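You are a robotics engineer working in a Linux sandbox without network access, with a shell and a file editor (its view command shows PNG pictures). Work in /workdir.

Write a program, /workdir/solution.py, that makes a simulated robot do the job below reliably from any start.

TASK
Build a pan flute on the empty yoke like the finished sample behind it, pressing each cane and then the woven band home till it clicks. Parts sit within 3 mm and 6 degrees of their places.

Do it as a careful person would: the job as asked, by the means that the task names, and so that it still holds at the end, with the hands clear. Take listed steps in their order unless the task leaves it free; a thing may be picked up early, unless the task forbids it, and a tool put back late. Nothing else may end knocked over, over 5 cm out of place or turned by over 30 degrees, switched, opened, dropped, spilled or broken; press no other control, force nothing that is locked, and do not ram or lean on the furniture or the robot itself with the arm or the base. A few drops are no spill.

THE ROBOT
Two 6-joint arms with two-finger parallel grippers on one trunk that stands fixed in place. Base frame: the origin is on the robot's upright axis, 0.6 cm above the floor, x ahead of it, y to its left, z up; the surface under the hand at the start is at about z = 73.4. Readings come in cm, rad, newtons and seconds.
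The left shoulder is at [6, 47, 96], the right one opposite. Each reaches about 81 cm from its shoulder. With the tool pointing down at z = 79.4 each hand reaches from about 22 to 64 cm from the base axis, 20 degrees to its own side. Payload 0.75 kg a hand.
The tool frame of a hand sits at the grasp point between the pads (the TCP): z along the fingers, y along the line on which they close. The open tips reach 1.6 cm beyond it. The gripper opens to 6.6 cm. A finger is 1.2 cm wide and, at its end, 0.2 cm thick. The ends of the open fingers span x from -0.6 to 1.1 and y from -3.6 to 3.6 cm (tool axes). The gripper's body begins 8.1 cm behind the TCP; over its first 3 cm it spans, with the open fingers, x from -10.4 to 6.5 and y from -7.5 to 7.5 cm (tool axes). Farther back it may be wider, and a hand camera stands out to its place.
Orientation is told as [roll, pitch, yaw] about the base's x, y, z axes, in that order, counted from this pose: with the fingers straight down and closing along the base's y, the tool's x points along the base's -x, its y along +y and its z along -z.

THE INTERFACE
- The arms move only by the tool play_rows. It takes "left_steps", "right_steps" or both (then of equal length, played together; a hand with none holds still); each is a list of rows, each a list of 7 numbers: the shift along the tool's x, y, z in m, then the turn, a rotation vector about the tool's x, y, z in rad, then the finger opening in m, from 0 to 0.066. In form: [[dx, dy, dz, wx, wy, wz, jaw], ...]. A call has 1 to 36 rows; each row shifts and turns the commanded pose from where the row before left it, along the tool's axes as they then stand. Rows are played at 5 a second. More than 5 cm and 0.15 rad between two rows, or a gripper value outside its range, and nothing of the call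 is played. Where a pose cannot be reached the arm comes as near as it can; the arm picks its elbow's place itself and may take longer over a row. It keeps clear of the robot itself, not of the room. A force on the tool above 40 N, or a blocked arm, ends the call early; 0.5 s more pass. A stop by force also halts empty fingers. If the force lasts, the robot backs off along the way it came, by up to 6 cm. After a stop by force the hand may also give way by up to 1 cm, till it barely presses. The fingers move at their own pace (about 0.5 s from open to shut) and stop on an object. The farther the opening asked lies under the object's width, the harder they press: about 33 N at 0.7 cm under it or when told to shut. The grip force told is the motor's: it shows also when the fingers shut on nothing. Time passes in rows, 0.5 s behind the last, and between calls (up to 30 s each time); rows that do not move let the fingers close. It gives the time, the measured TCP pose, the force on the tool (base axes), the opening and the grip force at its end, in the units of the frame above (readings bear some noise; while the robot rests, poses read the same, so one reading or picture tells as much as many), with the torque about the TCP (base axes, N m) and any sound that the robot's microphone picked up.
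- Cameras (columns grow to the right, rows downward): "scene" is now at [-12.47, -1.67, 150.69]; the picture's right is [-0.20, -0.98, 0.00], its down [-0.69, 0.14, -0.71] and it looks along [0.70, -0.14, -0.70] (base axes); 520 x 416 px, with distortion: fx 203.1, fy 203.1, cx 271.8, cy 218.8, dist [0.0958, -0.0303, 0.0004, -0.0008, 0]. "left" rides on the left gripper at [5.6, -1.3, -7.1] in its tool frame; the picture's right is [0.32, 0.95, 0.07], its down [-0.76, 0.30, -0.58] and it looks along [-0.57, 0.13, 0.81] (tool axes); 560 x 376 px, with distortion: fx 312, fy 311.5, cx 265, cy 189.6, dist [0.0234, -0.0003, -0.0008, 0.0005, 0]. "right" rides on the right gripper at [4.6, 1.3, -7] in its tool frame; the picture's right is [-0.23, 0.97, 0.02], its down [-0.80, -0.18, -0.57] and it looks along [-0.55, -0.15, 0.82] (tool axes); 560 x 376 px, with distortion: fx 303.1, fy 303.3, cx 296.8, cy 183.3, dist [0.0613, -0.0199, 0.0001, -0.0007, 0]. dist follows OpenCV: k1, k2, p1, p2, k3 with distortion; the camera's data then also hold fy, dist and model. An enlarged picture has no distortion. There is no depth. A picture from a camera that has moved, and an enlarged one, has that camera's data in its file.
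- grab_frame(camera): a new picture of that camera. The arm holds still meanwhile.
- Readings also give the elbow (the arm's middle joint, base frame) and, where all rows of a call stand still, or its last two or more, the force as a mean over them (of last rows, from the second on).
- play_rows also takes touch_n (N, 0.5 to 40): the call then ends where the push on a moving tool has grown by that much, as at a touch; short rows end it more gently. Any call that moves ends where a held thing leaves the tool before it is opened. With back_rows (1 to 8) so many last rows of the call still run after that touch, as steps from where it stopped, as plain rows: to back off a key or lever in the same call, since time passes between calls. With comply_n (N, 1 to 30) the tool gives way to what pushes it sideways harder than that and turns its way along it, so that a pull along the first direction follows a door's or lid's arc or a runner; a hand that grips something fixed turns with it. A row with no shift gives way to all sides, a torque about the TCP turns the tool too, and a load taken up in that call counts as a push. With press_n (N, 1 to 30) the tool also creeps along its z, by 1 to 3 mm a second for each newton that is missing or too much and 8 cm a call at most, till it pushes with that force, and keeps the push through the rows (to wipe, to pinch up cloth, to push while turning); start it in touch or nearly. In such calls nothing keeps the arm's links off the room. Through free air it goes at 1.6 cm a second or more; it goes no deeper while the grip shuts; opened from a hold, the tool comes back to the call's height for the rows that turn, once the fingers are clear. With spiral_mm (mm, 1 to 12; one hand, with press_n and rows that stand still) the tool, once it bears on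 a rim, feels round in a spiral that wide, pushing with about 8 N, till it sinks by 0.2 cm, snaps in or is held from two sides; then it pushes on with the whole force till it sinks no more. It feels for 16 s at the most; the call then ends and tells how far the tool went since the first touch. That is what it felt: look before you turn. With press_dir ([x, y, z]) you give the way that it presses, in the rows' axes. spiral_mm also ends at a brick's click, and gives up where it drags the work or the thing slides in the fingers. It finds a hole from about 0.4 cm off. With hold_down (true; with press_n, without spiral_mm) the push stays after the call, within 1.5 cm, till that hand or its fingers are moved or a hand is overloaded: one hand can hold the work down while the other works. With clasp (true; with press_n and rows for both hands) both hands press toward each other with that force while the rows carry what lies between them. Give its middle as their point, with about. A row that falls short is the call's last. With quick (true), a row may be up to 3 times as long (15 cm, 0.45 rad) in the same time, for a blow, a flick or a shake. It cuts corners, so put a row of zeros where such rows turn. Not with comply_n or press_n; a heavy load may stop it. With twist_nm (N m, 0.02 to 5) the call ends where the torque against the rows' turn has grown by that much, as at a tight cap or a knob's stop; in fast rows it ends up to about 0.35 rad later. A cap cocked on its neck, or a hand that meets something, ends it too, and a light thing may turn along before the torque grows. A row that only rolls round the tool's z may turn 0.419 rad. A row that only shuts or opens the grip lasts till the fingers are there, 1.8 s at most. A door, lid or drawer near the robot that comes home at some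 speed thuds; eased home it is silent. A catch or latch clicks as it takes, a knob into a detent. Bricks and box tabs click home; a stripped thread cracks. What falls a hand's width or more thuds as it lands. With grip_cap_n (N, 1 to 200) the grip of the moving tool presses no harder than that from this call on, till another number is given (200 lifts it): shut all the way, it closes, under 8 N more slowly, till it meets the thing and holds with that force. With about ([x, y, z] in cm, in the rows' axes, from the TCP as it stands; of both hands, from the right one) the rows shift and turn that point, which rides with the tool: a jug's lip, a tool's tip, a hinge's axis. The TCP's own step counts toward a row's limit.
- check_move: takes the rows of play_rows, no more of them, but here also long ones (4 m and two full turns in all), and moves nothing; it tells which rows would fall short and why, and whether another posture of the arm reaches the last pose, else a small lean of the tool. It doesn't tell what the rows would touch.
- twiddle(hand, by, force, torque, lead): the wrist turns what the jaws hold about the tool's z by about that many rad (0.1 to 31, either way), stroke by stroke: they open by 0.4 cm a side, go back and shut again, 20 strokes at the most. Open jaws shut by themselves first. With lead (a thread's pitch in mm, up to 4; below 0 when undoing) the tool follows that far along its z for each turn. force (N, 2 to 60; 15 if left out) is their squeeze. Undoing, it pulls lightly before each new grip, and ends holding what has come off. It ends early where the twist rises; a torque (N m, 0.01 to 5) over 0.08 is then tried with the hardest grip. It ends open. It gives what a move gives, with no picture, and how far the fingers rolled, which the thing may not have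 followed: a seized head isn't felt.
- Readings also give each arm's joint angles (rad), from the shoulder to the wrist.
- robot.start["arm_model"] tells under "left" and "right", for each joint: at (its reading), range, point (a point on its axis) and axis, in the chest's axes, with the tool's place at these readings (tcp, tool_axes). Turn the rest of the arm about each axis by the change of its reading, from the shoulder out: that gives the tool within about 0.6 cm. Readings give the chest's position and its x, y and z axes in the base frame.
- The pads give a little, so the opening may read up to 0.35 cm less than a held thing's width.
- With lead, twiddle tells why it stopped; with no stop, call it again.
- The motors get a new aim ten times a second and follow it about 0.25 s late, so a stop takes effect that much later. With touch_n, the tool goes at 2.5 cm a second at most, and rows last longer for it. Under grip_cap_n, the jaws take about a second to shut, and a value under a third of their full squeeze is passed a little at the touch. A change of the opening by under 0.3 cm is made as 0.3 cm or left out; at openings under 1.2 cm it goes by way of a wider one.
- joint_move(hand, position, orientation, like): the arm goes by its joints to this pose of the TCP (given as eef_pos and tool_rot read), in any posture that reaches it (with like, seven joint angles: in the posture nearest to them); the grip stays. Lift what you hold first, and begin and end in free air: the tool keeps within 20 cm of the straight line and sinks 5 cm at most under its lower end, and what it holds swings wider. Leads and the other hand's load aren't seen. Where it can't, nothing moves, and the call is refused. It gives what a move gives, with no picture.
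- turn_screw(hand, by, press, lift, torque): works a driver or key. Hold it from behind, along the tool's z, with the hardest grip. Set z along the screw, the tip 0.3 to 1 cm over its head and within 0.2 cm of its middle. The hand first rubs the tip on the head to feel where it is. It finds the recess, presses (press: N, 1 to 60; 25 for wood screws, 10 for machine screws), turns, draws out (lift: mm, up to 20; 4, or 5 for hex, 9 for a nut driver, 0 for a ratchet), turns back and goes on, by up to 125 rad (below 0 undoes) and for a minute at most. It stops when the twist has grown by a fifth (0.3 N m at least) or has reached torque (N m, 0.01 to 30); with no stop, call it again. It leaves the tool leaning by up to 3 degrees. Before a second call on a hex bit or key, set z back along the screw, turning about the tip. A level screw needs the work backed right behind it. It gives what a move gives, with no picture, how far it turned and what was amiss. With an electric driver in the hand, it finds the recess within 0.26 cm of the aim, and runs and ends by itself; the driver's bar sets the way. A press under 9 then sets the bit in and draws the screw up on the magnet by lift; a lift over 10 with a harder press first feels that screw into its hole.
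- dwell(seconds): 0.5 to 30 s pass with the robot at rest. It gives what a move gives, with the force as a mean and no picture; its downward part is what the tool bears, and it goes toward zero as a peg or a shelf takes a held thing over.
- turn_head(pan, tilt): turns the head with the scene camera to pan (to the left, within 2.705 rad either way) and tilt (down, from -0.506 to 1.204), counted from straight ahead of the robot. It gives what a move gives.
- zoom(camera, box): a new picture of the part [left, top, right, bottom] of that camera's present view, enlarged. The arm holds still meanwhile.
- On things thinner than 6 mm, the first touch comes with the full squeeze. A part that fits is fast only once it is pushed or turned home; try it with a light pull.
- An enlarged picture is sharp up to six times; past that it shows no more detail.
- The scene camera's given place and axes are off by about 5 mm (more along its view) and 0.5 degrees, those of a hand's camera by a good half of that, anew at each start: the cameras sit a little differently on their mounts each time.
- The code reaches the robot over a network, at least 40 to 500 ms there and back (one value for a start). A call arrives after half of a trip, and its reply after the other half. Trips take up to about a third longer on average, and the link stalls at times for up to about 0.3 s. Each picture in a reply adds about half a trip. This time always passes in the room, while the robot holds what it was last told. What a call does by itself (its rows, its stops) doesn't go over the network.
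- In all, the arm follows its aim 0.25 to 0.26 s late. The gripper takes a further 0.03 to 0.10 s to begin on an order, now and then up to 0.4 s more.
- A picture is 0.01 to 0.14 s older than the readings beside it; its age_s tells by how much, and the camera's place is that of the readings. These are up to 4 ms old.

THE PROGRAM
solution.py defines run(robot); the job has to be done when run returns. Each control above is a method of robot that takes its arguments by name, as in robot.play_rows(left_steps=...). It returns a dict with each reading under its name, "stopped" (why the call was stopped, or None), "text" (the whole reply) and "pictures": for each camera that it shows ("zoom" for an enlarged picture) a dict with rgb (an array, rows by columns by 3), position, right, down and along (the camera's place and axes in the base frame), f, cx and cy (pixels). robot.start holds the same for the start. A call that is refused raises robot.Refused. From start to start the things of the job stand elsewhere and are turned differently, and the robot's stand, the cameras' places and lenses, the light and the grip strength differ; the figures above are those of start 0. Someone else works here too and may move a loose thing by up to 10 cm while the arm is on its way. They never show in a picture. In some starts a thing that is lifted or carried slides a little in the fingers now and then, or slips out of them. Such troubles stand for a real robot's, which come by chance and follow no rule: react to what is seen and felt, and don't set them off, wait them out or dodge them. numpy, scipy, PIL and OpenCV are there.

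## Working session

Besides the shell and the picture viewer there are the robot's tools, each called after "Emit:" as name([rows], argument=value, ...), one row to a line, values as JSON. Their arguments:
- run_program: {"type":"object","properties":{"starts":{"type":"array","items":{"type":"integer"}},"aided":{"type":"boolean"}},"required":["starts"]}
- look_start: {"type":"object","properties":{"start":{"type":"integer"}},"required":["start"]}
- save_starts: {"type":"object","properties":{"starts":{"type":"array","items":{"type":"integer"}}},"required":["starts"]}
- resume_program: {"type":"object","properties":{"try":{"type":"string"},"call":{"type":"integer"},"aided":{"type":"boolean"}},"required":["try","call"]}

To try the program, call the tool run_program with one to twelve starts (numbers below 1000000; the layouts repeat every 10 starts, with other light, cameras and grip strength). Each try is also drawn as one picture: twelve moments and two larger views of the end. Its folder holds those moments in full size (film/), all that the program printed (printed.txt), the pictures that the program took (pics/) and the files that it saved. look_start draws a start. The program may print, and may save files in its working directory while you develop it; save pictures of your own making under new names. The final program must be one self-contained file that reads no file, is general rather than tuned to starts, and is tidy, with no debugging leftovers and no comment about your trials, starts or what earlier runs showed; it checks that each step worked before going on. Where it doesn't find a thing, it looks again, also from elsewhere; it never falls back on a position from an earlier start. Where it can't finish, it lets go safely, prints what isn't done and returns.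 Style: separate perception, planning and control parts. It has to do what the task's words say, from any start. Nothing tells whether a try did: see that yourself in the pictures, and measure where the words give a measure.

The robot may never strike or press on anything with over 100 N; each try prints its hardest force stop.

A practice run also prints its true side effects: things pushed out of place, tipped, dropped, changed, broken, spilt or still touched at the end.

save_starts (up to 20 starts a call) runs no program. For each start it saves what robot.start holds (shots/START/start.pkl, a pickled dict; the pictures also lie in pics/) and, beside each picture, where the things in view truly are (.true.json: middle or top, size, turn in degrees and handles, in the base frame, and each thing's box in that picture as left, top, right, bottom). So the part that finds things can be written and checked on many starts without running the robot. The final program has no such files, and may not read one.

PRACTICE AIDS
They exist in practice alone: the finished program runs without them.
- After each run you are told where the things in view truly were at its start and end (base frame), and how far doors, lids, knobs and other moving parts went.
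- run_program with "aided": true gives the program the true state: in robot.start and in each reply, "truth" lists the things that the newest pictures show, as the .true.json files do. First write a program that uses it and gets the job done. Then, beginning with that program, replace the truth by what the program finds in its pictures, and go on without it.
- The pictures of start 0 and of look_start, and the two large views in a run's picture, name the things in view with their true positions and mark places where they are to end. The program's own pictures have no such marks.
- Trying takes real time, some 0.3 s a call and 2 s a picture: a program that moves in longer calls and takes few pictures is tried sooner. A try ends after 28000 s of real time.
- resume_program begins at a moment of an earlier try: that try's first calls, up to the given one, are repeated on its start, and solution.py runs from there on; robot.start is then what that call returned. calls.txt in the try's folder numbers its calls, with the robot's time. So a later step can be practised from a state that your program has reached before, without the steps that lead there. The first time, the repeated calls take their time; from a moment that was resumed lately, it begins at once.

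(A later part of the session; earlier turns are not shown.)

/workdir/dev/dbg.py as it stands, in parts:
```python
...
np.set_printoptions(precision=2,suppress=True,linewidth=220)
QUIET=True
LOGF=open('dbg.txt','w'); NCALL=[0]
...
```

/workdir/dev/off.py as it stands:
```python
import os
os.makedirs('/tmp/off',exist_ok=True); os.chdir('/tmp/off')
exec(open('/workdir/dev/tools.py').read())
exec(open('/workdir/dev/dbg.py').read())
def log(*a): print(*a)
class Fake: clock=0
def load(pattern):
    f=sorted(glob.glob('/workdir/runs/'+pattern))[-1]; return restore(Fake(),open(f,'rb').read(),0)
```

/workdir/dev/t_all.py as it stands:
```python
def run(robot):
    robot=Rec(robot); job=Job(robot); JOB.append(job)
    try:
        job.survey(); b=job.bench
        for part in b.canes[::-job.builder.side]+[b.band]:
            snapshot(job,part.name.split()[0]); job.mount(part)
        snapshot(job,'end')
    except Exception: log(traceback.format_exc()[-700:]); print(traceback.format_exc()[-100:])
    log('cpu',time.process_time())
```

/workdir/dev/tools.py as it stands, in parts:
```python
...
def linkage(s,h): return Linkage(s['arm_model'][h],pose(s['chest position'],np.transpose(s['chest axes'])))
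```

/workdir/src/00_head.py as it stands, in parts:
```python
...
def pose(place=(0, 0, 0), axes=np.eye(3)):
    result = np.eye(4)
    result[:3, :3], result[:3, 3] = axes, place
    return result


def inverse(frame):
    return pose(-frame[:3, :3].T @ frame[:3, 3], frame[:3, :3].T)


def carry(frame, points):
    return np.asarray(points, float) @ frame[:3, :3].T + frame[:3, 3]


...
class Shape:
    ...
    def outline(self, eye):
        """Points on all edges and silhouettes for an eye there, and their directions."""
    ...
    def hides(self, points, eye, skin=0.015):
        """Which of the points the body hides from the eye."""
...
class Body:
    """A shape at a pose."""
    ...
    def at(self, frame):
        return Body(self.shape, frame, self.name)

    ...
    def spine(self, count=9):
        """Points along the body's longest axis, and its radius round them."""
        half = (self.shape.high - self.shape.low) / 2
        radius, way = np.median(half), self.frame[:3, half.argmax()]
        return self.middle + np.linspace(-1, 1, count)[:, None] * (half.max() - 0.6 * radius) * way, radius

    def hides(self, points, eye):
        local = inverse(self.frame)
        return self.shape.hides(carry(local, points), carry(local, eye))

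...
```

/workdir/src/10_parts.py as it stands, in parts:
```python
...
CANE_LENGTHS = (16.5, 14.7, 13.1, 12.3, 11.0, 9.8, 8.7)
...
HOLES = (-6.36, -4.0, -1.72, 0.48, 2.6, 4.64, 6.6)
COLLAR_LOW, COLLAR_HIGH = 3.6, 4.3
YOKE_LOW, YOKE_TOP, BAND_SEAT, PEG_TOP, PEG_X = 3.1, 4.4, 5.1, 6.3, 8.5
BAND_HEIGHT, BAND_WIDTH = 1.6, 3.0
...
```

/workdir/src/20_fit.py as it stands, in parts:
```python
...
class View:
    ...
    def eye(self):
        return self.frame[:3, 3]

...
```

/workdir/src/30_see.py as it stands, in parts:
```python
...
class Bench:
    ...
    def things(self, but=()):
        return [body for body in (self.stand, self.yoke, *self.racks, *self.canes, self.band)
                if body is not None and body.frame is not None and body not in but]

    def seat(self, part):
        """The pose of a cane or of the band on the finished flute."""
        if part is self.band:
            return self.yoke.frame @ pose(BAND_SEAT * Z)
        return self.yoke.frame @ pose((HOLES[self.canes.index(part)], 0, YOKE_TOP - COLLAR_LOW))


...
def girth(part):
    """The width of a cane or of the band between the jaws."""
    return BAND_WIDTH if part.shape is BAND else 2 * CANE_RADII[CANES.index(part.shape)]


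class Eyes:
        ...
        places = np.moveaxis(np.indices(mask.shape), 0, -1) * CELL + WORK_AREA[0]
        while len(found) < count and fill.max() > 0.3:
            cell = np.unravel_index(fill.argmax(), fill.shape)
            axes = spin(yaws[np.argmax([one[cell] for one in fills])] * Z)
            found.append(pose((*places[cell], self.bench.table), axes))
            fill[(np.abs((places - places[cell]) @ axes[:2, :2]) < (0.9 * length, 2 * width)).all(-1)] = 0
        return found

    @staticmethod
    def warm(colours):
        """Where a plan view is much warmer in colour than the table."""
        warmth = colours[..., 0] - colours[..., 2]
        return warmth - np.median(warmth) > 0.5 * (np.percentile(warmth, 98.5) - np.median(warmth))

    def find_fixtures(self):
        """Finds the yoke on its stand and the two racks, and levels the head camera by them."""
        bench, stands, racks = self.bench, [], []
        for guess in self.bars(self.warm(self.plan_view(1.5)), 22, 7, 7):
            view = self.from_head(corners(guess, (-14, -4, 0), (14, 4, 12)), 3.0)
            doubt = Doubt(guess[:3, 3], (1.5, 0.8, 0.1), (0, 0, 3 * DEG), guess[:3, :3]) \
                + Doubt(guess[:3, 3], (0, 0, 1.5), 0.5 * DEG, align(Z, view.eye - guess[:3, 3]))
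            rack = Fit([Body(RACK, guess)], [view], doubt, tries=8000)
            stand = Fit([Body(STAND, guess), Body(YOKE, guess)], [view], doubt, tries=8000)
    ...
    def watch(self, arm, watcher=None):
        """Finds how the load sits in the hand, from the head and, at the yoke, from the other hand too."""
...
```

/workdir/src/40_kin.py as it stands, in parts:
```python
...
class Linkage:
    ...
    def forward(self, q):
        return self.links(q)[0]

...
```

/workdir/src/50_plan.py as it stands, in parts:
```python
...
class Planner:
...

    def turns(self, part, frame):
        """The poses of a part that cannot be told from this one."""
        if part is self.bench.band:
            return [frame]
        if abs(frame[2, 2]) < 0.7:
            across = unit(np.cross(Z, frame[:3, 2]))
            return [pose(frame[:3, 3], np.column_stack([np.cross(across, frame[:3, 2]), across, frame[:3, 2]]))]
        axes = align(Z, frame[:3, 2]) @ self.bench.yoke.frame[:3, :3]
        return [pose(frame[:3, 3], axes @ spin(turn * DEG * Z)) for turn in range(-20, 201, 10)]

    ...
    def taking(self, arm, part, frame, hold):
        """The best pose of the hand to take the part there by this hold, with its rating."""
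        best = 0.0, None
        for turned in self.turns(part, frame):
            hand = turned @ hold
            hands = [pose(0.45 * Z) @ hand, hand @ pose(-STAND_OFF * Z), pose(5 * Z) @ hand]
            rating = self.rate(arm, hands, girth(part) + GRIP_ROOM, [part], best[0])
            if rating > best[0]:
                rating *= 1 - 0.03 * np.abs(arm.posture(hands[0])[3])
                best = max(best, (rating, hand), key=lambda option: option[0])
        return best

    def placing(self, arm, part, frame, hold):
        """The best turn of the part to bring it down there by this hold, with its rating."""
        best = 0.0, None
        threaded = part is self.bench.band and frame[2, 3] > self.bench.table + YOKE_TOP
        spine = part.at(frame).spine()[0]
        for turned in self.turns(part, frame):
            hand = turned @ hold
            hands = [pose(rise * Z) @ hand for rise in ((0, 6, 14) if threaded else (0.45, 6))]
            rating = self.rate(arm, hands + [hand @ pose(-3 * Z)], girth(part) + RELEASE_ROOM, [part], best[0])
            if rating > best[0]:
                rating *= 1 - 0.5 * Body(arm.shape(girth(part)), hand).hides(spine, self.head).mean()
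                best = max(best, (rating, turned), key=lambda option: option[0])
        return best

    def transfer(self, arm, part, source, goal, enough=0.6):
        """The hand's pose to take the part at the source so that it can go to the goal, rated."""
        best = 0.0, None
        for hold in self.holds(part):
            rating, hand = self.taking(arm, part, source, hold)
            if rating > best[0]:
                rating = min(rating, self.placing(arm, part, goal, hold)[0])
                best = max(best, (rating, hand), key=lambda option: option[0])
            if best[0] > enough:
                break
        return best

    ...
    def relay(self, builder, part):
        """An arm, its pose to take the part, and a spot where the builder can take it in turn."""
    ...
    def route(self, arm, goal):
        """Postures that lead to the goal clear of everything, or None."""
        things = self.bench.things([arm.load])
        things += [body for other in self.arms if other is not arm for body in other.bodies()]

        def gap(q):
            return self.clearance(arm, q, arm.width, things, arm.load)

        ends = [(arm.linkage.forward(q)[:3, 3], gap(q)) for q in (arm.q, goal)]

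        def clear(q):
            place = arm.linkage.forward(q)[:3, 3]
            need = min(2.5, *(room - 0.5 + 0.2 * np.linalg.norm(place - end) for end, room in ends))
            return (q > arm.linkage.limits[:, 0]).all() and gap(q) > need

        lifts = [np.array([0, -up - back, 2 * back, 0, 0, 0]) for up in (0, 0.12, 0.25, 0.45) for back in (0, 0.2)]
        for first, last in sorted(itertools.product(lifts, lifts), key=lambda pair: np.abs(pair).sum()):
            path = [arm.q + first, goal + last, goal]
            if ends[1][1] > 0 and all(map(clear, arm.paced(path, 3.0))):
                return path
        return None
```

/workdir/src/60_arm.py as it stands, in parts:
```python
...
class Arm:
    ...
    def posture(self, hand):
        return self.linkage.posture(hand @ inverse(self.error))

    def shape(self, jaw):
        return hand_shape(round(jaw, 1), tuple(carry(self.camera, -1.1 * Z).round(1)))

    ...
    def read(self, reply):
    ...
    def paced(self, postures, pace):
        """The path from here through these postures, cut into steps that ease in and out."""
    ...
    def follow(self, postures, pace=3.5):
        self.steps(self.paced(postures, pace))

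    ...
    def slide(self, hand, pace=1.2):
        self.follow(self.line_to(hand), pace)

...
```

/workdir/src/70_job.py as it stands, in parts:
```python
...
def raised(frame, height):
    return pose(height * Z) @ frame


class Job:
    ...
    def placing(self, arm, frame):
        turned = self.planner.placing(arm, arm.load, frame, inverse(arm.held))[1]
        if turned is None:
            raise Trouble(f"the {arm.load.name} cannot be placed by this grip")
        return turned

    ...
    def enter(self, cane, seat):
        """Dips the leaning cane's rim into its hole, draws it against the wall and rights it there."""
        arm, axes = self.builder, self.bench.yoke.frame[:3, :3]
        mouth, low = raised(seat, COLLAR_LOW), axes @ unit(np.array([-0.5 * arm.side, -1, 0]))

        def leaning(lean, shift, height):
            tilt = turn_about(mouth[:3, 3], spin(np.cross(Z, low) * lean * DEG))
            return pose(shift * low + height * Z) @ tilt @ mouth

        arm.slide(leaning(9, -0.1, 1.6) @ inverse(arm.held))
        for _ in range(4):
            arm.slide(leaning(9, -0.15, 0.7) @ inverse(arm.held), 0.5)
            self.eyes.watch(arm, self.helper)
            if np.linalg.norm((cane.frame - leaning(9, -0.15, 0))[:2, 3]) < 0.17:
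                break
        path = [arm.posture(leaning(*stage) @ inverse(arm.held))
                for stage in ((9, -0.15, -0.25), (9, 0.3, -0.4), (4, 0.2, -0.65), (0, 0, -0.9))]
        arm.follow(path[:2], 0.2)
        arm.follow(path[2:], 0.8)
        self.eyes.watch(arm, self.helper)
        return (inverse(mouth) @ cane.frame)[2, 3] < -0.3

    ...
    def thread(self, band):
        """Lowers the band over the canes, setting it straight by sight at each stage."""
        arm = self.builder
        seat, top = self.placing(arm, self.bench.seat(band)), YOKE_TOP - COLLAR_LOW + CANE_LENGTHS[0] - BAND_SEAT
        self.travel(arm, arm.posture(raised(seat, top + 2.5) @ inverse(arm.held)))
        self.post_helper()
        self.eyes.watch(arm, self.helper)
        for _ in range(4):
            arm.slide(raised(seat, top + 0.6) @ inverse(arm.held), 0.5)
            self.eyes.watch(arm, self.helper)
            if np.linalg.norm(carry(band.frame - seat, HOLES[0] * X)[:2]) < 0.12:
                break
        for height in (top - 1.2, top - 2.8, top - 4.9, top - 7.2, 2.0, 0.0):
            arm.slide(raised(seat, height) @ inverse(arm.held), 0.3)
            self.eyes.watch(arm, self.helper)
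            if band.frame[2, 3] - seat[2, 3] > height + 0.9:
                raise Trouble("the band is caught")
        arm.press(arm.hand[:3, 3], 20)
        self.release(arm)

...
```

View /workdir/runs/014_start25/film.png

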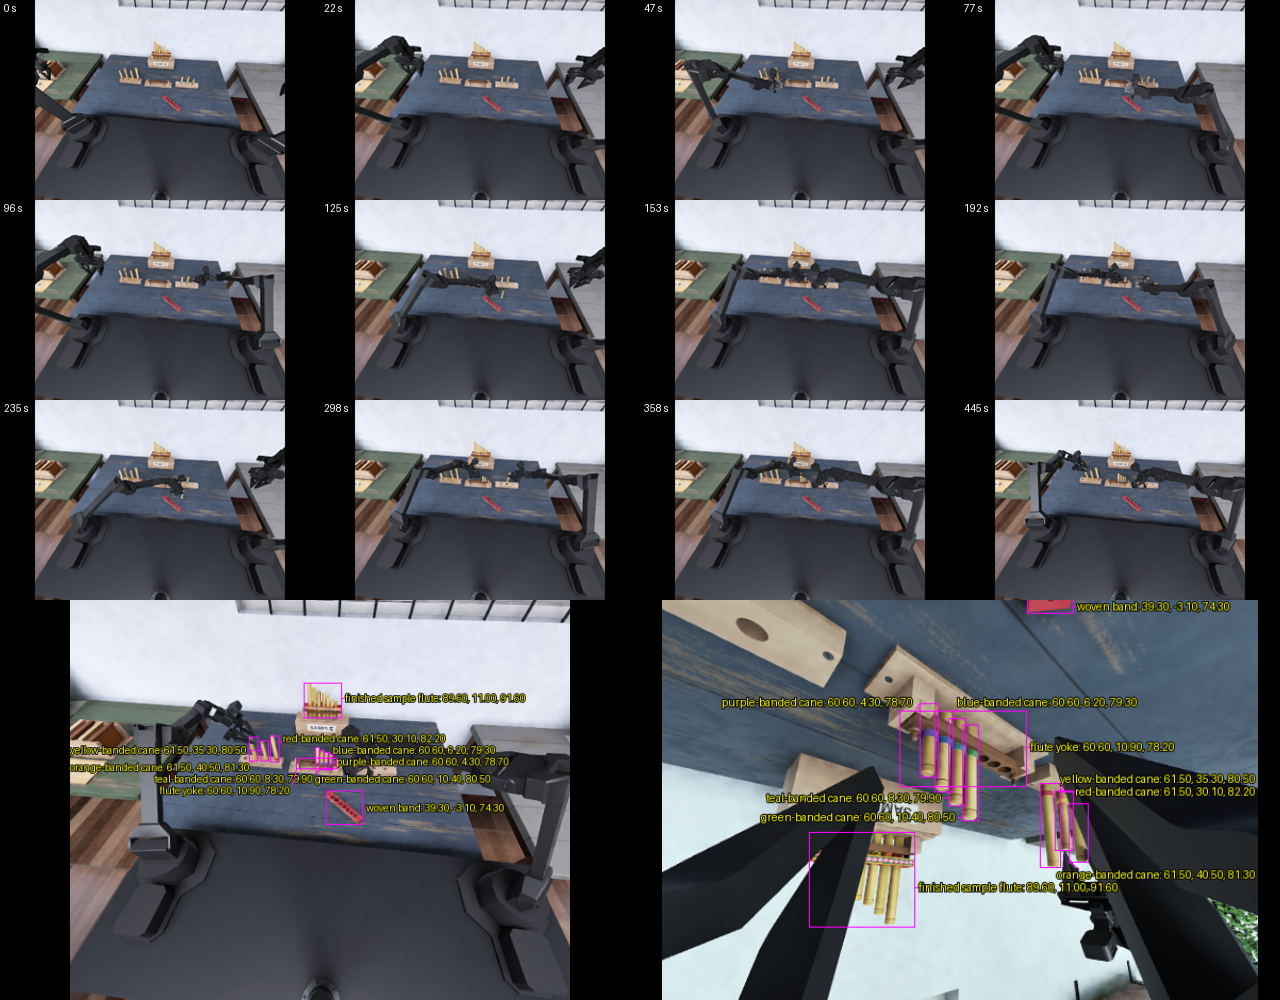

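```bash
cd /workdir && cat shots/0/pics/*scene.true.json 2>/dev/null | head -c 3500; ls shots/0 shots/0/pics; grep -v TEXT runs/014_start0/dbg.txt | tail -50
```

```text
{"time_s": 0.0, "things": [{"name": "red-banded cane", "centre": [52.4, 9.4, 82.2], "size": [2.3, 2.3, 16.5], "yaw": -91.0, "tilt": 0, "foot_top_z": [73.9, 90.4], "box": [212, 214, 223, 239]}, {"name": "orange-banded cane", "centre": [52.5, 19.8, 81.3], "size": [2.2, 2.2, 14.7], "yaw": -91.0, "tilt": 0, "foot_top_z": [73.9, 88.6], "box": [189, 225, 200, 242]}, {"name": "yellow-banded cane", "centre": [52.0, -36.8, 80.5], "size": [2.1, 2.1, 13.1], "yaw": -91.0, "tilt": 0, "foot_top_z": [73.9, 87.0], "box": [314, 206, 321, 225]}, {"name": "green-banded cane", "centre": [51.9, -42.0, 80.1], "size": [2.0, 2.0, 12.3], "yaw": -91.0, "tilt": 0, "foot_top_z": [73.9, 86.2], "box": [324, 206, 331, 224]}, {"name": "teal-banded cane", "centre": [52.5, 14.6, 79.4], "size": [1.9, 1.9, 11.0], "yaw": -91.0, "tilt": 0, "foot_top_z": [73.9, 84.9], "box": [205, 228, 211, 240]}, {"name": "blue-banded cane", "centre": [51.9, -47.2, 78.8], "size": [1.9, 1.9, 9.8], "yaw": -91.0, "tilt": 0, "foot_top_z": [73.9, 83.7], "box": [334, 209, 341, 222]}, {"name": "purple-banded cane", "centre": [52.4, 4.2, 78.3], "size": [1.8, 1.8, 8.7], "yaw": -91.0, "tilt": 0, "foot_top_z": [73.9, 82.6], "box": [229, 225, 234, 237]}, {"name": "woven band", "centre": [34.4, -28.9, 74.2], "size": [19.0, 3.0, 1.6], "yaw": 87.0, "tilt": 0, "foot_top_z": [73.4, 75.0], "box": [290, 251, 335, 264]}, {"name": "flute yoke", "centre": [51.2, -15.0, 78.1], "size": [19.0, 3.0, 3.2], "yaw": -91.0, "tilt": 0, "foot_top_z": [76.5, 79.7], "box": [253, 223, 293, 235]}]}shots/0:
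pics
start.pkl

shots/0/pics:
000_left.json
000_left.png
000_left.true.json
000_right.json
000_right.png
000_right.true.json
000_scene.json
000_scene.png
000_scene.true.json
[51]    WATCH mm [ 2.29  4.27 41.42] tilt [ 3.52 -8.49] yaw 89.3 pinch [ 0.1  0.2 10.7] f 22
[54]    WATCH mm [-2.12  1.67 46.52] tilt [ 4.33 -8.32] yaw 89.8 pinch [ 0.1  0.2 10.7] f 25
[58]    WATCH mm [-1.69  0.48 36.98] tilt [-0.84  0.99] yaw 89.9 pinch [ 0.   0.2 10.5] f 28
[61]    WATCH mm [10.31 -1.11 52.83] tilt [ 2.53 -1.34] yaw 90.1 pinch [ 0.1  0.1 10.6] f 31
[61] > enter red cane  t=118
[65]    WATCH mm [-2.62  0.3  44.52] tilt [ 4.21 -7.69] yaw 89.5 pinch [ 0.   0.1 10.6] f 34
[68]    WATCH mm [ 0.08  1.23 42.53] tilt [ 4.07 -8.03] yaw 89.9 pinch [ 0.   0.2 10.6] f 37
[72]    WATCH mm [-0.24  1.68 25.16] tilt [ 0.82 -1.18] yaw 89.6 pinch [ 0.1  0.2 10.6] f 40
[78]    PRESS calls 4 moved [-0.35 -0.59 -2.4 ]
[78] > release right t=144
[79]    grip right 2.6 -> 2.62 0.0
[82]    INSPECT red cane [0.07 0.68 0.75] tilt [0.01 0.19] f 43
[82] SNAP orange
[82] > mount orange cane t=148
[82] > fetch orange cane t=148
[82]    transfer right orange cane none
[82]    transfer right orange cane 0.79 at [ 0.  -0.   7.8] lean 60 az -20 q [ 1.26  0.86  1.42 -1.11  1.3   2.2 ]
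[82]    transfer left orange cane 0.89 at [0.  0.  7.8] lean 60 az -100 q [ 0.19  0.87  1.36  1.17  1.24 -2.16]
[82] > pick left orange cane  t=148
[82] > travel left   t=148
[87]    grip left 0.0 -> 1.63 33.4
[88] > put left  t=164
[88] > travel left  t=164
[90]    WATCH mm [ -48.11 -140.51   20.22] tilt [ 0.42 -0.04] yaw 90.0 pinch [ 0.1 -0.1  7.8] f 46
[90] > touch_down left  t=168
[94] > release left t=174
[95]    grip left 2.52 -> 2.54 0.1
[96]    transfer right orange cane 0.79 at [-0.  -0.   7.8] lean 61 az -21 q [ 1.26  0.86  1.42 -1.11  1.3   2.19]
[96] > pick right orange cane  t=177
[96] > travel right   t=177
[96] > travel left  t=177
[97] )
    ~~~~~~~~~~^^^^^^
  File "solution.py", line 1391, in g
    r=f(s,*a,**k)
  File "solution.py", line 1334, in fetch
    return self.pick(self.builder, part, hand)
           ~~~~~~~~~^^^^^^^^^^^^^^^^^^^^^^^^^^
  File "solution.py", line 1391, in g
    r=f(s,*a,**k)
  File "solution.py", line 1218, in pick
    self.travel(arm, arm.posture(hand @ pose(-STAND_OFF * Z)), [hand, raised(hand, 4.5)])
    ~~~~~~~~~~~^^^^^^^^^^^^^^^^^^^^^^^^^^^^^^^^^^^^^^^^^^^^^^^^^^^^^^^^^^^^^^^^^^^^^^^^^^
  File "solution.py", line 1391, in g
    r=f(s,*a,**k)
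  File "solution.py", line 1212, in travel
    raise Trouble(f"no clear way for the {arm.name} arm")
<run_path>.Trouble: no clear way for the right arm

[97] cpu 22.716327373
```

```bash
cd /workdir && python3 - <<'E'
import re
def sub(f,a,b,n=1):
    s=open(f).read(); assert s.count(a)>=1,(f,a); open(f,'w').write(s.replace(a,b) if n==0 else s.replace(a,b,n))
P='src/50_plan.py'; J='src/70_job.py'
sub('src/10_parts.py',"COLLAR_LOW, COLLAR_HIGH = 3.6, 4.3\n","COLLAR_LOW, COLLAR_HIGH, CANE_SEAT = 3.6, 4.3, 0.88\n")
sub('src/30_see.py',"YOKE_TOP - COLLAR_LOW))","CANE_SEAT))")
sub(J,"YOKE_TOP - COLLAR_LOW + CANE_LENGTHS[0]","CANE_SEAT + CANE_LENGTHS[0]")
sub(J,"raised(seat, COLLAR_LOW), axes","raised(seat, YOKE_TOP - CANE_SEAT), axes")
sub(P,"for turn in range(-20, 201, 10)]","for turn in range(0, 360, 10)]")
sub(P,"""                rating *= 1 - 0.03 * np.abs(arm.posture(hands[0])[3])
""","""                hidden = self.hidden(part.at(frame), (hands[1] @ arm.camera)[:3, 3], self.bench.things([part]))
                rating *= (1 - 0.03 * np.abs(arm.posture(hands[0])[3])) * (1 - 0.8 * hidden)
""")
sub(P,'''    def turns(self, part, frame):''','''    @staticmethod
    def hidden(part, eye, screens):
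        """The share of the part that the screens hide from the eye."""
        points = carry(part.frame, part.shape.outline(carry(inverse(part.frame), eye))[0][::9])
        return np.any([screen.hides(points, eye) for screen in screens], axis=0).mean()

    def turns(self, part, frame):''')
sub(P,"def placing(self, arm, part, frame, hold):\n        \"\"\"The best turn of the part to bring it down there by this hold, with its rating.\"\"\"",
 "def placing(self, arm, part, frame, hold, start):\n        \"\"\"The best turn of the part to bring it down there from the start posture, with its rating.\"\"\"")
sub(P,"        spine = part.at(frame).spine()[0]\n","")
sub(P,"""                rating *= 1 - 0.5 * Body(arm.shape(girth(part)), hand).hides(spine, self.head).mean()
""","""                hidden = self.hidden(part.at(frame), self.head, [Body(arm.shape(girth(part)), hand)])
                rating *= (1 - 0.5 * hidden) * (1 - 0.03 * np.abs(arm.posture(hands[0]) - start).max())
""")
sub(P,"self.placing(arm, part, goal, hold)[0])","self.placing(arm, part, goal, hold, arm.posture(pose(0.45 * Z) @ hand))[0])")
sub(J,"inverse(arm.held))[1]","inverse(arm.held), arm.q)[1]")
sub(P,'''        def clear(q):
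            place = arm.linkage.forward(q)[:3, 3]
            need = min(2.5, *(room - 0.5 + 0.2 * np.linalg.norm(place - end) for end, room in ends))
''','''        def clear(q, margin):
            place = arm.linkage.forward(q)[:3, 3]
            need = min(margin, *(room - 0.5 + margin * np.linalg.norm(place - end) / 12 for end, room in ends))
''')
sub(P,'''        for first, last in sorted(itertools.product(lifts, lifts), key=lambda pair: np.abs(pair).sum()):
            path = [arm.q + first, goal + last, goal]
            if ends[1][1] > 0 and all(map(clear, arm.paced(path, 3.0))):
''','''        detours = sorted(itertools.product(lifts, lifts), key=lambda pair: np.abs(pair).sum())
        for margin, (first, last) in itertools.product((2.0, 0.8), detours):
            path = [arm.q + first, goal + last, goal]
            if ends[1][1] > 0 and all(clear(q, margin) for q in arm.paced(path, 1 + margin)):
''')
sub(J,'''        arm.slide(leaning(9, -0.1, 1.6) @ inverse(arm.held))
        for _ in range(4):
            arm.slide(leaning(9, -0.15, 0.7) @ inverse(arm.held), 0.5)
            self.eyes.watch(arm, self.helper)
            if np.linalg.norm((cane.frame - leaning(9, -0.15, 0))[:2, 3]) < 0.17:
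                break
        path = [arm.posture(leaning(*stage) @ inverse(arm.held))
                for stage in ((9, -0.15, -0.25), (9, 0.3, -0.4), (4, 0.2, -0.65), (0, 0, -0.9))]
        arm.follow(path[:2], 0.2)
        arm.follow(path[2:], 0.8)
''','''        for height in (1.3, 0.9, 0.5):
            arm.slide(leaning(9, -0.15, height) @ inverse(arm.held), height)
            self.eyes.watch(arm, self.helper)
            if np.linalg.norm((cane.frame - leaning(9, -0.15, 0))[:2, 3]) < 0.22:
                break
        for _ in range(3):
            arm.slide(leaning(9, -0.15, -0.2) @ inverse(arm.held), 0.4)
            if cane.frame[2, 3] - mouth[2, 3] < 0.15:
                break
        path = [arm.posture(leaning(*stage) @ inverse(arm.held))
                for stage in ((9, 0.3, -0.3), (4, 0.2, -0.6), (0, 0, -0.9))]
        arm.follow(path[:1], 0.2)
        arm.follow(path[1:], 0.8)
''')
E
sed -i 's/^QUIET=True/QUIET=False/' dev/dbg.py
cat > /tmp/a.py <<'E'
exec(open('/workdir/dev/off.py').read())
for pat,k in (('014_start25/snap*yellow.pkl',2),('014_start0/snap*orange.pkl',1),('014_start9/snap*orange.pkl',1)):
    job=load(pat); t=time.time(); b=job.bench
    job.planner.transfer(job.builder,b.canes[k],b.canes[k].frame,b.seat(b.canes[k])); print(time.time()-t)
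for s in (0,7,9,25):
    job=load(f'014_start{s}/snap*.pkl'); b=job.bench; t=time.time()
    for c in b.canes: c.frame=b.seat(c)
    r,h=job.planner.transfer(job.builder,b.band,b.band.frame,b.seat(b.band))
    if r<.35: print(job.planner.relay(job.builder,b.band)[0])
    print(s,time.time()-t)
E
python3 /tmp/a.py 2>&1 | tail -60
```

```text
   transfer left yellow cane 0.38 at [-0.   0.  10.5] lean 60 az 1 q [ 0.26  0.54  1.94 -2.45  0.43  2.79]
0.3321850299835205
   transfer right orange cane none
0.00896906852722168
   transfer right orange cane none
0.009105920791625977
   transfer right band 0.68 at [ 3.14 -0.    1.35] lean 35 az -93 q [ 0.83  0.72  1.7  -0.38  1.25  2.66]
0 0.03348875045776367
   transfer right band 0.64 at [ 3.14 -0.    1.35] lean 35 az 92 q [ 0.16  0.62  1.88  0.93  0.79 -2.19]
7 0.03545808792114258
   transfer right band 0.38 at [ 8.68 -0.    1.32] lean 47 az 92 q [-0.03  0.78  1.68  1.    1.03 -2.34]
9 0.22501659393310547
   transfer left band 0.42 at [-8.61 -0.    1.38] lean 25 az -131 q [ 0.67  1.08  0.86  0.57  1.22 -1.72]
25 0.1925523281097412
```

```bash
cd /workdir && cat src/*.py dev/dbg.py dev/t_all.py > solution.py
```

```text
(no output)
```

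Emit:
run_program(starts=[0,1,2,7,9,25], aided=true)

```text
start 0: the program ran to its end; ended at 558 s after 273 calls; force stops 1, the hardest at 40 N; side effects: flute cane is still touched; flute cane is still touched; picture: runs/015_start0/film.png
truly, at the start (base frame, cm): red-banded cane middle [52.4, 9.4, 82.2], turned -91.0 degrees; orange-banded cane middle [52.5, 19.8, 81.3], turned -91.0 degrees; yellow-banded cane middle [52.0, -36.8, 80.5], turned -91.0 degrees; green-banded cane middle [51.9, -42.0, 80.1], turned -91.0 degrees; teal-banded cane middle [52.5, 14.6, 79.4], turned -91.0 degrees; blue-banded cane middle [51.9, -47.2, 78.8], turned -91.0 degrees; purple-banded cane middle [52.4, 4.2, 78.3], turned -91.0 degrees; woven band middle [34.4, -28.9, 74.2], turned 87.0 degrees; flute yoke middle [51.2, -15.0, 78.1], turned -91.0 degrees
truly, at the end (base frame, cm): red-banded cane middle [51.5, -8.6, 82.6], turned -63.0 degrees; orange-banded cane middle [51.4, -11.0, 81.7], turned 6.0 degrees; yellow-banded cane middle [51.4, -13.2, 80.9], turned 72.0 degrees; green-banded cane middle [51.3, -15.4, 80.5], turned 65.0 degrees; teal-banded cane middle [51.3, -17.6, 79.9], turned -103.0 degrees; blue-banded cane middle [51.3, -19.6, 79.3], turned 87.0 degrees; purple-banded cane middle [51.3, -21.7, 79.8], turned -34.0 degrees; woven band middle [34.4, -28.9, 74.2], turned 87.0 degrees; flute yoke middle [51.3, -15.0, 78.2], turned -91.0 degrees; finished sample flute middle [80.2, -15.3, 91.6], turned -91.0 degrees
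ts limit at 40 N (the readings are from after the stop); the commanded pose is now the measured one

start 1: the program ran to its end; ended at 591 s after 298 calls; force stops 0; side effects: flute cane is still touched; picture: runs/015_start1/film.png
truly, at the start (base frame, cm): red-banded cane middle [54.2, -40.6, 82.3], turned -89.0 degrees; orange-banded cane middle [53.0, 10.8, 81.4], turned -89.0 degrees; yellow-banded cane middle [52.7, 21.2, 80.6], turned -89.0 degrees; green-banded cane middle [54.1, -35.4, 80.2], turned -89.0 degrees; teal-banded cane middle [53.1, 5.6, 79.5], turned -89.0 degrees; blue-banded cane middle [52.9, 16.0, 78.9], turned -89.0 degrees; purple-banded cane middle [54.3, -45.8, 78.4], turned -89.0 degrees; woven band middle [41.9, -25.1, 74.3], turned -70.0 degrees; flute yoke middle [52.6, -13.6, 78.2], turned -89.0 degrees
truly, at the end (base frame, cm): red-banded cane middle [52.5, -7.2, 82.7], turned -100.0 degrees; orange-banded cane middle [52.5, -9.6, 81.8], turned -71.0 degrees; yellow-banded cane middle [52.6, -11.9, 81.1], turned 23.0 degrees; green-banded cane middle [52.6, -14.1, 80.6], turned 75.0 degrees; teal-banded cane middle [52.7, -16.2, 79.9], turned -39.0 degrees; blue-banded cane middle [52.7, -18.2, 79.3], turned 15.0 degrees; purple-banded cane middle [52.9, -20.3, 81.1], turned 74.0 degrees; woven band middle [41.9, -25.1, 74.3], turned -70.0 degrees; flute yoke middle [52.6, -13.6, 78.2], turned -88.0 degrees; finished sample flute middle [81.6, -12.9, 91.7], turned -89.0 degrees
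e {part.name} is not seen in the hand")
<run_path>.Trouble: the purple cane is not seen in the hand

start 2: the program ran to its end; ended at 586 s after 356 calls; force stops 0; side effects: none; picture: runs/015_start2/film.png
truly, at the start (base frame, cm): red-banded cane middle [53.9, 7.0, 82.2], turned -88.0 degrees; orange-banded cane middle [55.8, -44.3, 81.3], turned -88.0 degrees; yellow-banded cane middle [53.5, 17.4, 80.5], turned -88.0 degrees; green-banded cane middle [54.1, 1.8, 80.1], turned -88.0 degrees; teal-banded cane middle [55.6, -39.1, 79.5], turned -88.0 degrees; blue-banded cane middle [56.0, -49.5, 78.9], turned -88.0 degrees; purple-banded cane middle [53.7, 12.2, 78.3], turned -88.0 degrees; woven band middle [35.0, -27.3, 74.3], turned -77.0 degrees; flute yoke middle [53.8, -17.4, 78.2], turned -88.0 degrees
truly, at the end (base frame, cm): red-banded cane middle [53.5, -11.0, 82.6], turned 155.0 degrees; orange-banded cane middle [53.6, -13.3, 81.9], turned -72.0 degrees; yellow-banded cane middle [53.7, -15.6, 80.9], turned -113.0 degrees; green-banded cane middle [53.8, -17.8, 80.5], turned -22.0 degrees; teal-banded cane middle [53.9, -19.9, 79.9], turned 66.0 degrees; blue-banded cane middle [54.0, -22.0, 79.3], turned -78.0 degrees; purple-banded cane middle [54.1, -23.9, 78.7], turned -77.0 degrees; woven band middle [53.8, -17.4, 79.7], turned -88.0 degrees; flute yoke middle [53.8, -17.3, 78.2], turned -88.0 degrees; finished sample flute middle [82.8, -16.3, 91.6], turned -88.0 degrees

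start 7: the program ran to its end; ended at 172 s after 89 calls; force stops 1, the hardest at 40 N; side effects: flute cane is still touched; picture: runs/015_start7/film.png
truly, at the start (base frame, cm): red-banded cane middle [54.0, 7.9, 83.4], turned -88.0 degrees; orange-banded cane middle [55.4, -38.3, 82.5], turned -88.0 degrees; yellow-banded cane middle [54.1, 2.7, 81.7], turned -88.0 degrees; green-banded cane middle [55.8, -48.7, 81.3], turned -88.0 degrees; teal-banded cane middle [53.8, 13.1, 80.6], turned -88.0 degrees; blue-banded cane middle [55.6, -43.5, 80.0], turned -88.0 degrees; purple-banded cane middle [53.6, 18.3, 79.5], turned -88.0 degrees; woven band middle [45.4, -26.0, 75.4], turned -88.0 degrees; flute yoke middle [53.7, -16.5, 79.3], turned -88.0 degrees
truly, at the end (base frame, cm): red-banded cane middle [53.5, -10.2, 83.8], turned 162.0 degrees; orange-banded cane middle [55.4, -38.3, 82.6], turned -85.0 degrees; yellow-banded cane middle [54.1, 2.7, 81.7], turned -88.0 degrees; green-banded cane middle [55.8, -48.7, 81.3], turned -88.0 degrees; blue-banded cane middle [55.6, -43.5, 80.0], turned -88.0 degrees; woven band middle [45.4, -26.0, 75.4], turned -88.0 degrees; flute yoke middle [53.7, -16.6, 79.3], turned -88.0 degrees; finished sample flute middle [82.7, -15.6, 92.8], turned -88.0 degrees
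ts limit at 40 N (the readings are from after the stop); the commanded pose is now the measured one

start 9: the program ran to its end; ended at 242 s after 117 calls; force stops 1, the hardest at 40 N; side effects: flute cane is still touched; picture: runs/015_start9/film.png
truly, at the start (base frame, cm): red-banded cane middle [60.4, -27.7, 82.7], turned -87.0 degrees; orange-banded cane middle [57.4, 23.7, 81.8], turned -87.0 degrees; yellow-banded cane middle [60.7, -32.8, 81.0], turned -87.0 degrees; green-banded cane middle [56.8, 34.0, 80.6], turned -87.0 degrees; teal-banded cane middle [57.1, 28.8, 80.0], turned -87.0 degrees; blue-banded cane middle [57.7, 18.5, 79.4], turned -87.0 degrees; purple-banded cane middle [60.1, -22.5, 78.8], turned -87.0 degrees; woven band middle [49.6, -25.1, 74.8], turned -88.0 degrees
truly, at the end (base frame, cm): red-banded cane middle [57.4, 5.6, 83.1], turned 23.0 degrees; orange-banded cane middle [57.6, 3.3, 82.2], turned 147.0 degrees; yellow-banded cane middle [60.7, -32.9, 81.1], turned -86.0 degrees; blue-banded cane middle [57.7, 18.5, 79.4], turned -87.0 degrees; purple-banded cane middle [60.1, -22.5, 78.8], turned -87.0 degrees; woven band middle [49.6, -25.1, 74.8], turned -88.0 degrees; flute yoke middle [57.8, -0.7, 78.7], turned -87.0 degrees; finished sample flute middle [86.7, 0.9, 92.1], turned -87.0 degrees
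ts limit at 40 N (the readings are from after the stop); the commanded pose is now the measured one

start 25: the program ran to its end; ended at 525 s after 241 calls; force stops 1, the hardest at 40 N; side effects: flute cane is still touched; picture: runs/015_start25/film.png
truly, at the start (base frame, cm): red-banded cane middle [61.5, 30.1, 82.2], turned -90.0 degrees; orange-banded cane middle [61.5, 40.5, 81.3], turned -90.0 degrees; yellow-banded cane middle [61.5, 35.3, 80.5], turned -90.0 degrees; green-banded cane middle [61.5, 45.7, 80.1], turned -90.0 degrees; teal-banded cane middle [61.7, -16.1, 79.5], turned -90.0 degrees; blue-banded cane middle [61.7, -10.9, 78.9], turned -90.0 degrees; purple-banded cane middle [61.7, -21.3, 78.3], turned -90.0 degrees; woven band middle [39.3, -3.1, 74.3], turned -131.0 degrees
truly, at the end (base frame, cm): red-banded cane middle [61.5, 30.1, 82.2], turned -90.0 degrees; orange-banded cane middle [61.5, 40.5, 81.4], turned -91.0 degrees; yellow-banded cane middle [60.5, 12.6, 81.0], turned -171.0 degrees; green-banded cane middle [60.6, 10.4, 80.5], turned -97.0 degrees; teal-banded cane middle [60.6, 8.3, 79.9], turned 146.0 degrees; blue-banded cane middle [60.6, 6.3, 79.3], turned 23.0 degrees; purple-banded cane middle [60.6, 4.3, 78.7], turned -45.0 degrees; woven band middle [39.3, -3.1, 74.3], turned -131.0 degrees; flute yoke middle [60.6, 10.9, 78.2], turned -90.0 degrees; finished sample flute middle [89.6, 11.0, 91.6], turned -90.0 degrees
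ts limit at 40 N (the readings are from after the stop); the commanded pose is now the measured one
```

```bash
cd /workdir; for s in 0 7 9 25; do echo == $s; grep -v -e '^ ' -e '^<' runs/015_start$s/dbg.txt | tail -12 | cut -c1-230; done
```

```text
== 0
[264]    WATCH mm [-1.    2.08 46.78] tilt [ 3.82 -8.01] yaw 150.2 pinch [0.6 0.2 7.7] f 118
[265]    slide right to [ 49.23 -22.05  86.68] miss mm [0.68 0.19 1.84] deg [ 0.04 -0.11  0.27] F [-7. -0.  4.] w 1.1
[269]     fit 119 yoke_views  2 sup [0.75] [992] step [-0.08  0.02  0.06] [-0.21 -0.04 -0.15]
[269]     fit 120 yoke_views  2 sup [0.65] [346] step [-0.02  0.05  0.03] [-0.06 -0.02  0.02]
[269]     fit 121 watch purple cane 1 sup [0.61 0.78] [153, 119] step [ 0.01 -0.11  0.02] [ 1.83 -0.4  -0.04]
[269]    WATCH mm [-0.59 -0.58 23.85] tilt [ 1.83 -0.38] yaw 149.9 pinch [0.7 0.3 7.6] f 121
[270]    slide right to [ 50.23 -21.43  83.45] miss mm [ 2.02 -2.35 16.54] deg [ 1.83 -0.24  0.06] F [-12. -10.  16.] w 1.09
[271]    slide right to [ 50.23 -21.43  83.45] miss mm [ 3.81 -2.13 12.62] deg [ 1.16 -0.66  0.01] F [-19. -12.  27.] w 1.09
[273]    TEXT stops so far: 1, the hardest at 40 N | stopped in row 3 (right hand): the force on the tool passed its limit at 40 N (the readings are from after the stop); the commanded pose is now the measured one
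[273] ^^^^^^^^^

[273] cpu 39.210478297
== 7
[81] > pick right orange cane  t=153
[81] > travel right   t=153
[84]     fit 32 find_hand  12 sup [0.75] [577] step [-0.09 -0.1  -0.12] [-0.08  0.07  0.25]
[84]     fit 33 sight orange cane 1 sup [0.8] [207] step [-0.01  0.01 -0.  ] [-0.31 -0.06 -0.  ]
[85]    slide right to [ 54.98 -37.73  83.65] miss mm [3.55 3.49 0.42] deg [ 0.19 -0.3   0.29] F [2. 1. 3.] w 3.8
[86]    slide right to [ 54.98 -37.73  83.65] miss mm [-0.45 -1.03  1.39] deg [ 0.06 -0.08  0.01] F [ 7.  5. -3.] w 3.8
[87]    slide right to [ 54.98 -37.73  83.65] miss mm [ 1.43 -0.05 -0.54] deg [-0.01 -0.11 -0.05] F [-6. -5.  2.] w 3.8
[88]    grip right 0.0 -> 1.64 33.3
[89]    TEXT stops so far: 1, the hardest at 40 N | stopped in row 6 (right hand): the force on the tool passed its limit at 40 N (the readings are from after the stop); the commanded pose is now the measured one
[89] solution.py", line 1402, in g

[89] cpu 18.185287216
== 9
[111] > travel right   t=228
[113]     fit 47 find_hand  12 sup [0.75] [1875] step [0.15 0.03 0.17] [-0.11 -0.37  0.12]
[113]     fit 48 sight yellow cane 1 sup [0.8] [186] step [-0.02 -0.08  0.  ] [ 0.36  0.14 -0.  ]
[114]    slide right to [ 59.83 -32.72  85.46] miss mm [ 0.52 -0.74 -0.84] deg [-0.21 -0.2  -0.3 ] F [-5. -0.  3.] w 3.72
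[115]    grip right 0.0 -> 1.56 33.1
[116]    slide right to [ 59.81 -32.76  89.89] miss mm [ -1.54   0.22 -43.68] deg [-0.88  2.83 -0.95] F [ 26.   3. -28.] w 1.6
[116] > insert yellow cane t=241
[116] > travel right  t=241
[117]    TEXT stops so far: 1, the hardest at 40 N | stopped in row 3 (right hand): the force on the tool passed its limit at 40 N (the readings are from after the stop); the commanded pose is now the measured one
[117] ^^^^^^^^^^^^^^^^^^^^^^^^^^^^^^

[117] cpu 21.637604014
== 25
[236]     fit 102 find_hand  12 sup [0.72] [1371] step [ 0.05 -0.01  0.01] [-0.44 -0.14  0.07]
[236]     fit 103 sight orange cane 1 sup [0.83] [190] step [-0.08  0.25  0.03] [-0.45  0.46  0.  ]
[237]    slide left to [60.9  41.38 83.53] miss mm [-4.59 -3.09 -3.02] deg [-0.15  0.83 -0.09] F [0. 0. 3.] w 3.85
[238]    slide left to [60.9  41.38 83.53] miss mm [-0.06  1.28 -0.  ] deg [-0.14  0.03 -0.01] F [-10.  -3.   2.] w 3.85
[239]    grip left 0.0 -> 1.62 33.6
[240]    slide left to [60.84 41.49 88.12] miss mm [ -0.72   0.21 -43.33] deg [1.42 2.51 0.94] F [ 22.  -3. -30.] w 1.69
[240] > insert orange cane t=523
[240] > travel left  t=523
[241]    TEXT stops so far: 1, the hardest at 40 N | stopped in row 2 (left hand): the force on the tool passed its limit at 40 N (the readings are from after the stop); the commanded pose is now the measured one
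[241] ^^^^^^^^^^^^^^^^^^^^^^^^^^^^^^^^

[241] cpu 37.296111774
```

```bash
cd /workdir && echo == 1; grep -v -e '^ ' -e '^<' -e yoke_views runs/015_start1/dbg.txt | tail -16 | cut -c1-200;  echo == 2; sed -n '/SNAP band/,$p' runs/015_start2/dbg.txt | grep -v yoke_views | cut -c1-200; grep -h -e INSPECT -e heard -e PRESS runs/015_start[12]/dbg.txt | cut -c1-100
```

```text
== 1
[286] > insert purple cane t=569
[286] > travel right  t=569
[288] > post_helper t=580
[290]     fit 125 watch purple cane 1 sup [0.68 0.58] [221, 232] step [-0.34  0.04  0.14] [-0.7  -1.37  0.1 ]
[290]    WATCH mm [12.96 -1.76 69.58] tilt [-1.03 -1.39] yaw -109.3 pinch [-0.3 -0.   7.4] f 125
[290] > enter purple cane  t=580
[291]    slide right to [ 51.11 -21.33  86.73] miss mm [-0.68 -0.03  0.63] deg [-0.03 -0.03  0.06] F [ 1. -1.  2.] w 1.26
[293]     fit 128 watch purple cane 1 sup [0.71 0.47] [225, 212] step [ 0.01 -0.03  0.05] [0.07 0.21 0.03]
[293]     fit 129 watch purple cane 1 sup [0.62 0.68] [222, 208] step [-0.15  0.1  -0.06] [-1.6  -2.08 -0.28]
[293]    WATCH mm [ 0.49  1.87 48.45] tilt [  2.31 -10.07] yaw -110.5 pinch [-0.4  0.   7.5] f 129
[294]    slide right to [ 51.28 -21.45  85.26] miss mm [-0.33 -0.86  1.74] deg [ 0.38 -0.02 -0.05] F [-8. -2.  5.] w 1.26
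[298]     fit 132 watch purple cane 1 sup [0.48 0.77] [185, 131] step [ 0.19 -0.14 -0.08] [ 0.84  0.85 -0.09]
[298]     fit 133 watch purple cane 1 sup [0.5  0.77] [180, 130] step [ 0.23 -0.18 -0.11] [ 1.47  1.52 -0.12]
[298] , in mount

[298] cpu 43.545889805
== 2
[311] SNAP band
[311] > mount band t=525
[311] > travel left  t=525
[314] > fetch band t=531
[314]    transfer right band 0.67 at [ 3.14 -0.    1.35] lean 35 az 103 q [ 0.17  0.51  2.19  0.97  0.74 -2.53]
[314] > pick right band  t=531
[314] > travel right   t=531
[316]     fit 140 find_hand  12 sup [0.73] [1106] step [0.   0.07 0.02] [-0.2  -0.07 -0.11]
[316]     fit 141 sight band 1 sup [0.92] [435] step [-0.    0.01 -0.01] [-0.03  0.09  0.02]
[317]    slide right to [ 35.67 -30.11  74.76] miss mm [-0.74 -0.94 -1.54] deg [-0.08  0.25 -0.08] F [-1. -1.  2.] w 4.96
[318]    slide right to [ 35.67 -30.11  74.76] miss mm [-0.83  2.24 -0.04] deg [-0.06  0.01  0.4 ] F [-1.  0. -4.] w 4.96
[319]    slide right to [ 35.67 -30.11  74.76] miss mm [-0.12 -0.45  0.37] deg [ 0.   -0.13 -0.13] F [ 5.  2. -4.] w 4.96
[320]    grip right 0.0 -> 2.89 30.6
[321]    slide right to [ 35.7  -30.15  79.36] miss mm [-0.87 -0.36 -0.9 ] deg [ 0.07  0.1  -0.06] F [ 3.  0. -5.] w 2.89
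[321] > thread band t=542
[321] > travel right  t=542
[322] > post_helper t=546
[322] > travel left  t=546
[324]     fit 142 find_hand  12 sup [0.72] [3035] step [-0.04 -0.07  0.33] [0.45 0.67 0.54]
[326]     fit 145 watch band 1 sup [0.9  0.86] [370, 444] step [ 0.16 -0.19  0.  ] [ 0.04 -0.32  0.32]
[326]    WATCH mm [  5.01   0.9  148.12] tilt [-0.88 -0.05] yaw -0.1 pinch [ 3.  -0.1  1.5] f 145
[327]    slide right to [ 53.67 -20.1   92.85] miss mm [1.57 0.48 1.03] deg [ 0.04 -0.   -0.09] F [2. 0. 2.] w 2.89
[329]     fit 148 watch band 1 sup [0.74 0.84] [323, 454] step [-0.15  0.03  0.06] [-0.21  4.   -0.07]
[329]    WATCH mm [ -0.75  -0.86 130.32] tilt [-0.01  4.  ] yaw -0.2 pinch [3.  0.  1.4] f 148
[330]    slide right to [ 53.78 -20.14  91.  ] miss mm [-1.16 -1.03 -0.84] deg [0.33 0.19 0.1 ] F [10.  3. -1.] w 2.89
[332]     fit 151 watch band 1 sup [0.91 0.6 ] [283, 439] step [0.13 0.04 0.01] [ 0.45 -3.7   0.25]
[332]    WATCH mm [  0.43   0.79 110.37] tilt [ 0.65 -3.54] yaw 0.4 pinch [ 3.1 -0.1  1.4] f 151
[333]    slide right to [ 53.69 -20.17  89.41] miss mm [0.97 0.09 1.17] deg [-0.26 -0.87  0.08] F [-5. -3.  1.] w 2.89
[335]     fit 154 watch band 1 sup [0.92 0.57] [270, 407] step [-0.   -0.06 -0.05] [-0.02  0.24  0.04]
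[335]    WATCH mm [ 0.66  1.12 95.36] tilt [-0.3  -0.61] yaw 0.1 pinch [ 3.  -0.1  1.5] f 154
[336]    slide right to [ 53.69 -20.11  87.35] miss mm [-0.11  0.36 -0.55] deg [-0.01  0.08 -0.37] F [2. 1. 3.] w 2.89
[338]     fit 157 watch band 1 sup [0.87 0.58] [260, 380] step [-0.01 -0.    0.04] [-0.08  0.22 -0.14]
[338]    WATCH mm [-0.33 -0.04 73.57] tilt [-0.08  0.3 ] yaw -0.5 pinch [ 3.  -0.1  1.4] f 157
[339]    slide right to [ 53.7  -20.11  85.02] miss mm [ 0.19 -0.47 -0.61] deg [0.27 0.38 0.31] F [2. 1. 2.] w 2.89
[341]     fit 160 watch band 1 sup [0.77 0.61] [260, 326] step [ 0.    0.03 -0.  ] [-0.14 -0.42 -0.19]
[341]    WATCH mm [ 0.06  0.1  50.25] tilt [ 0.13 -0.05] yaw 0.1 pinch [ 3.  -0.1  1.4] f 160
[342]    slide right to [ 53.71 -20.15  81.94] miss mm [ 0.9  -0.85 -0.93] deg [ 0.18  0.04 -0.3 ] F [2. 0. 2.] w 2.89
[344]     fit 163 watch band 1 sup [0.73 0.57] [258, 270] step [ 0.02 -0.    0.04] [-0.79 -1.51 -0.06]
[344]    WATCH mm [ 1.04  1.59 19.16] tilt [-0.67 -1.44] yaw -0.4 pinch [ 3.  -0.1  1.4] f 163
[345]    slide right to [ 53.71 -20.16  79.89] miss mm [ 1.33 -0.14  3.18] deg [-0.37 -0.22  0.  ] F [-9. -3.  3.] w 2.89
[347]     fit 166 watch band 1 sup [0.79 0.64] [288, 287] step [-0.   -0.   -0.07] [ 0.15 -0.73  0.12]
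[347]    WATCH mm [0.34 1.5  2.38] tilt [-0.25 -0.94] yaw 0.1 pinch [ 3.  -0.1  1.5] f 166
[352]    TEXT heard: snap
[352]    PRESS calls 5 moved [ 0.26 -0.56 -2.02]
[352] > release right t=583
[353]    TEXT heard: pop
[353]    grip right 3.7 -> 3.7 0.1
[354]    slide right to [ 54.06 -22.6   83.23] miss mm [-3.98  3.61  0.  ] deg [ 0.07 -0.23  0.19] F [ 9.  3. -3.] w 3.7
[356]     fit 169 inspect band 1 sup [0.7  0.73] [356, 350] step [0.1  0.02 0.15] [-0.12 -4.48 -0.25]
[356]    INSPECT band [0.58 2.44 2.22] tilt [-0.17 -5.03] f 169
[356] SNAP end
[356] cpu 49.4547545
[57]    TEXT heard: snap
[58]    PRESS calls 3 moved [ 0.22  0.22 -1.94]
[62]    INSPECT red cane [ 0.04  1.19 -0.14] tilt [-0.06  0.01] f 25
[115]    TEXT heard: snap
[116]    PRESS calls 5 moved [ 0.24 -0.12 -0.26]
[120]    INSPECT orange cane [-0.06  0.63  0.19] tilt [0.1  0.17] f 49
[161]    PRESS calls 5 moved [-0.8  -0.62  0.8 ]
[165]    INSPECT yellow cane [0.1  0.07 1.31] tilt [-0.2   0.42] f 67
[190]    TEXT heard: snap
[191]    PRESS calls 3 moved [ 0.63  0.27 -1.3 ]
[195]    INSPECT green cane [ 0.26  0.89 -0.03] tilt [-0.18  0.06] f 81
[224]    TEXT heard: snap
[225]    PRESS calls 3 moved [-1.08 -0.7  -2.17]
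[229]    INSPECT teal cane [0.02 0.42 0.14] tilt [-0.09  0.12] f 99
[275]    TEXT heard: snap
[276]    PRESS calls 5 moved [ 0.85 -0.49 -0.65]
[280]    INSPECT blue cane [-0.18  0.25  0.62] tilt [-0.16 -0.29] f 120
[77]    TEXT heard: snap
[78]    PRESS calls 3 moved [ 0.91  0.02 -0.31]
[82]    INSPECT red cane [ 0.35  1.21 -0.31] tilt [-0.14  0.02] f 31
[106]    PRESS calls 5 moved [-1.09 -1.4  -1.14]
[110]    INSPECT orange cane [0.37 1.45 0.81] tilt [-0.07 -0.39] f 45
[152]    TEXT heard: snap
[153]    PRESS calls 4 moved [-0.53 -0.24 -1.02]
[157]    INSPECT yellow cane [ 0.64  1.06 -0.33] tilt [-0.24 -0.35] f 63
[195]    TEXT heard: snap
[196]    PRESS calls 5 moved [ 0.27  0.65 -1.92]
[200]    INSPECT green cane [ 0.52  0.99 -0.04] tilt [-0.43 -0.21] f 87
[224]    TEXT heard: snap
[225]    PRESS calls 4 moved [-0.3   0.42 -0.86]
[229]    INSPECT teal cane [ 0.76  0.35 -0.33] tilt [-0.36  0.04] f 101
[256]    TEXT heard: snap
[257]    PRESS calls 5 moved [ 1.13  0.   -0.69]
[261]    INSPECT blue cane [0.28 0.06 0.37] tilt [-0.38 -0.28] f 118
[306]    TEXT heard: snap
[307]    PRESS calls 4 moved [ 0.26  0.07 -0.91]
[311]    INSPECT purple cane [0.11 0.5  0.44] tilt [-0.23 -0.46] f 139
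[352]    TEXT heard: snap
[352]    PRESS calls 5 moved [ 0.26 -0.56 -2.02]
[353]    TEXT heard: pop
[356]    INSPECT band [0.58 2.44 2.22] tilt [-0.17 -5.03] f 169
```

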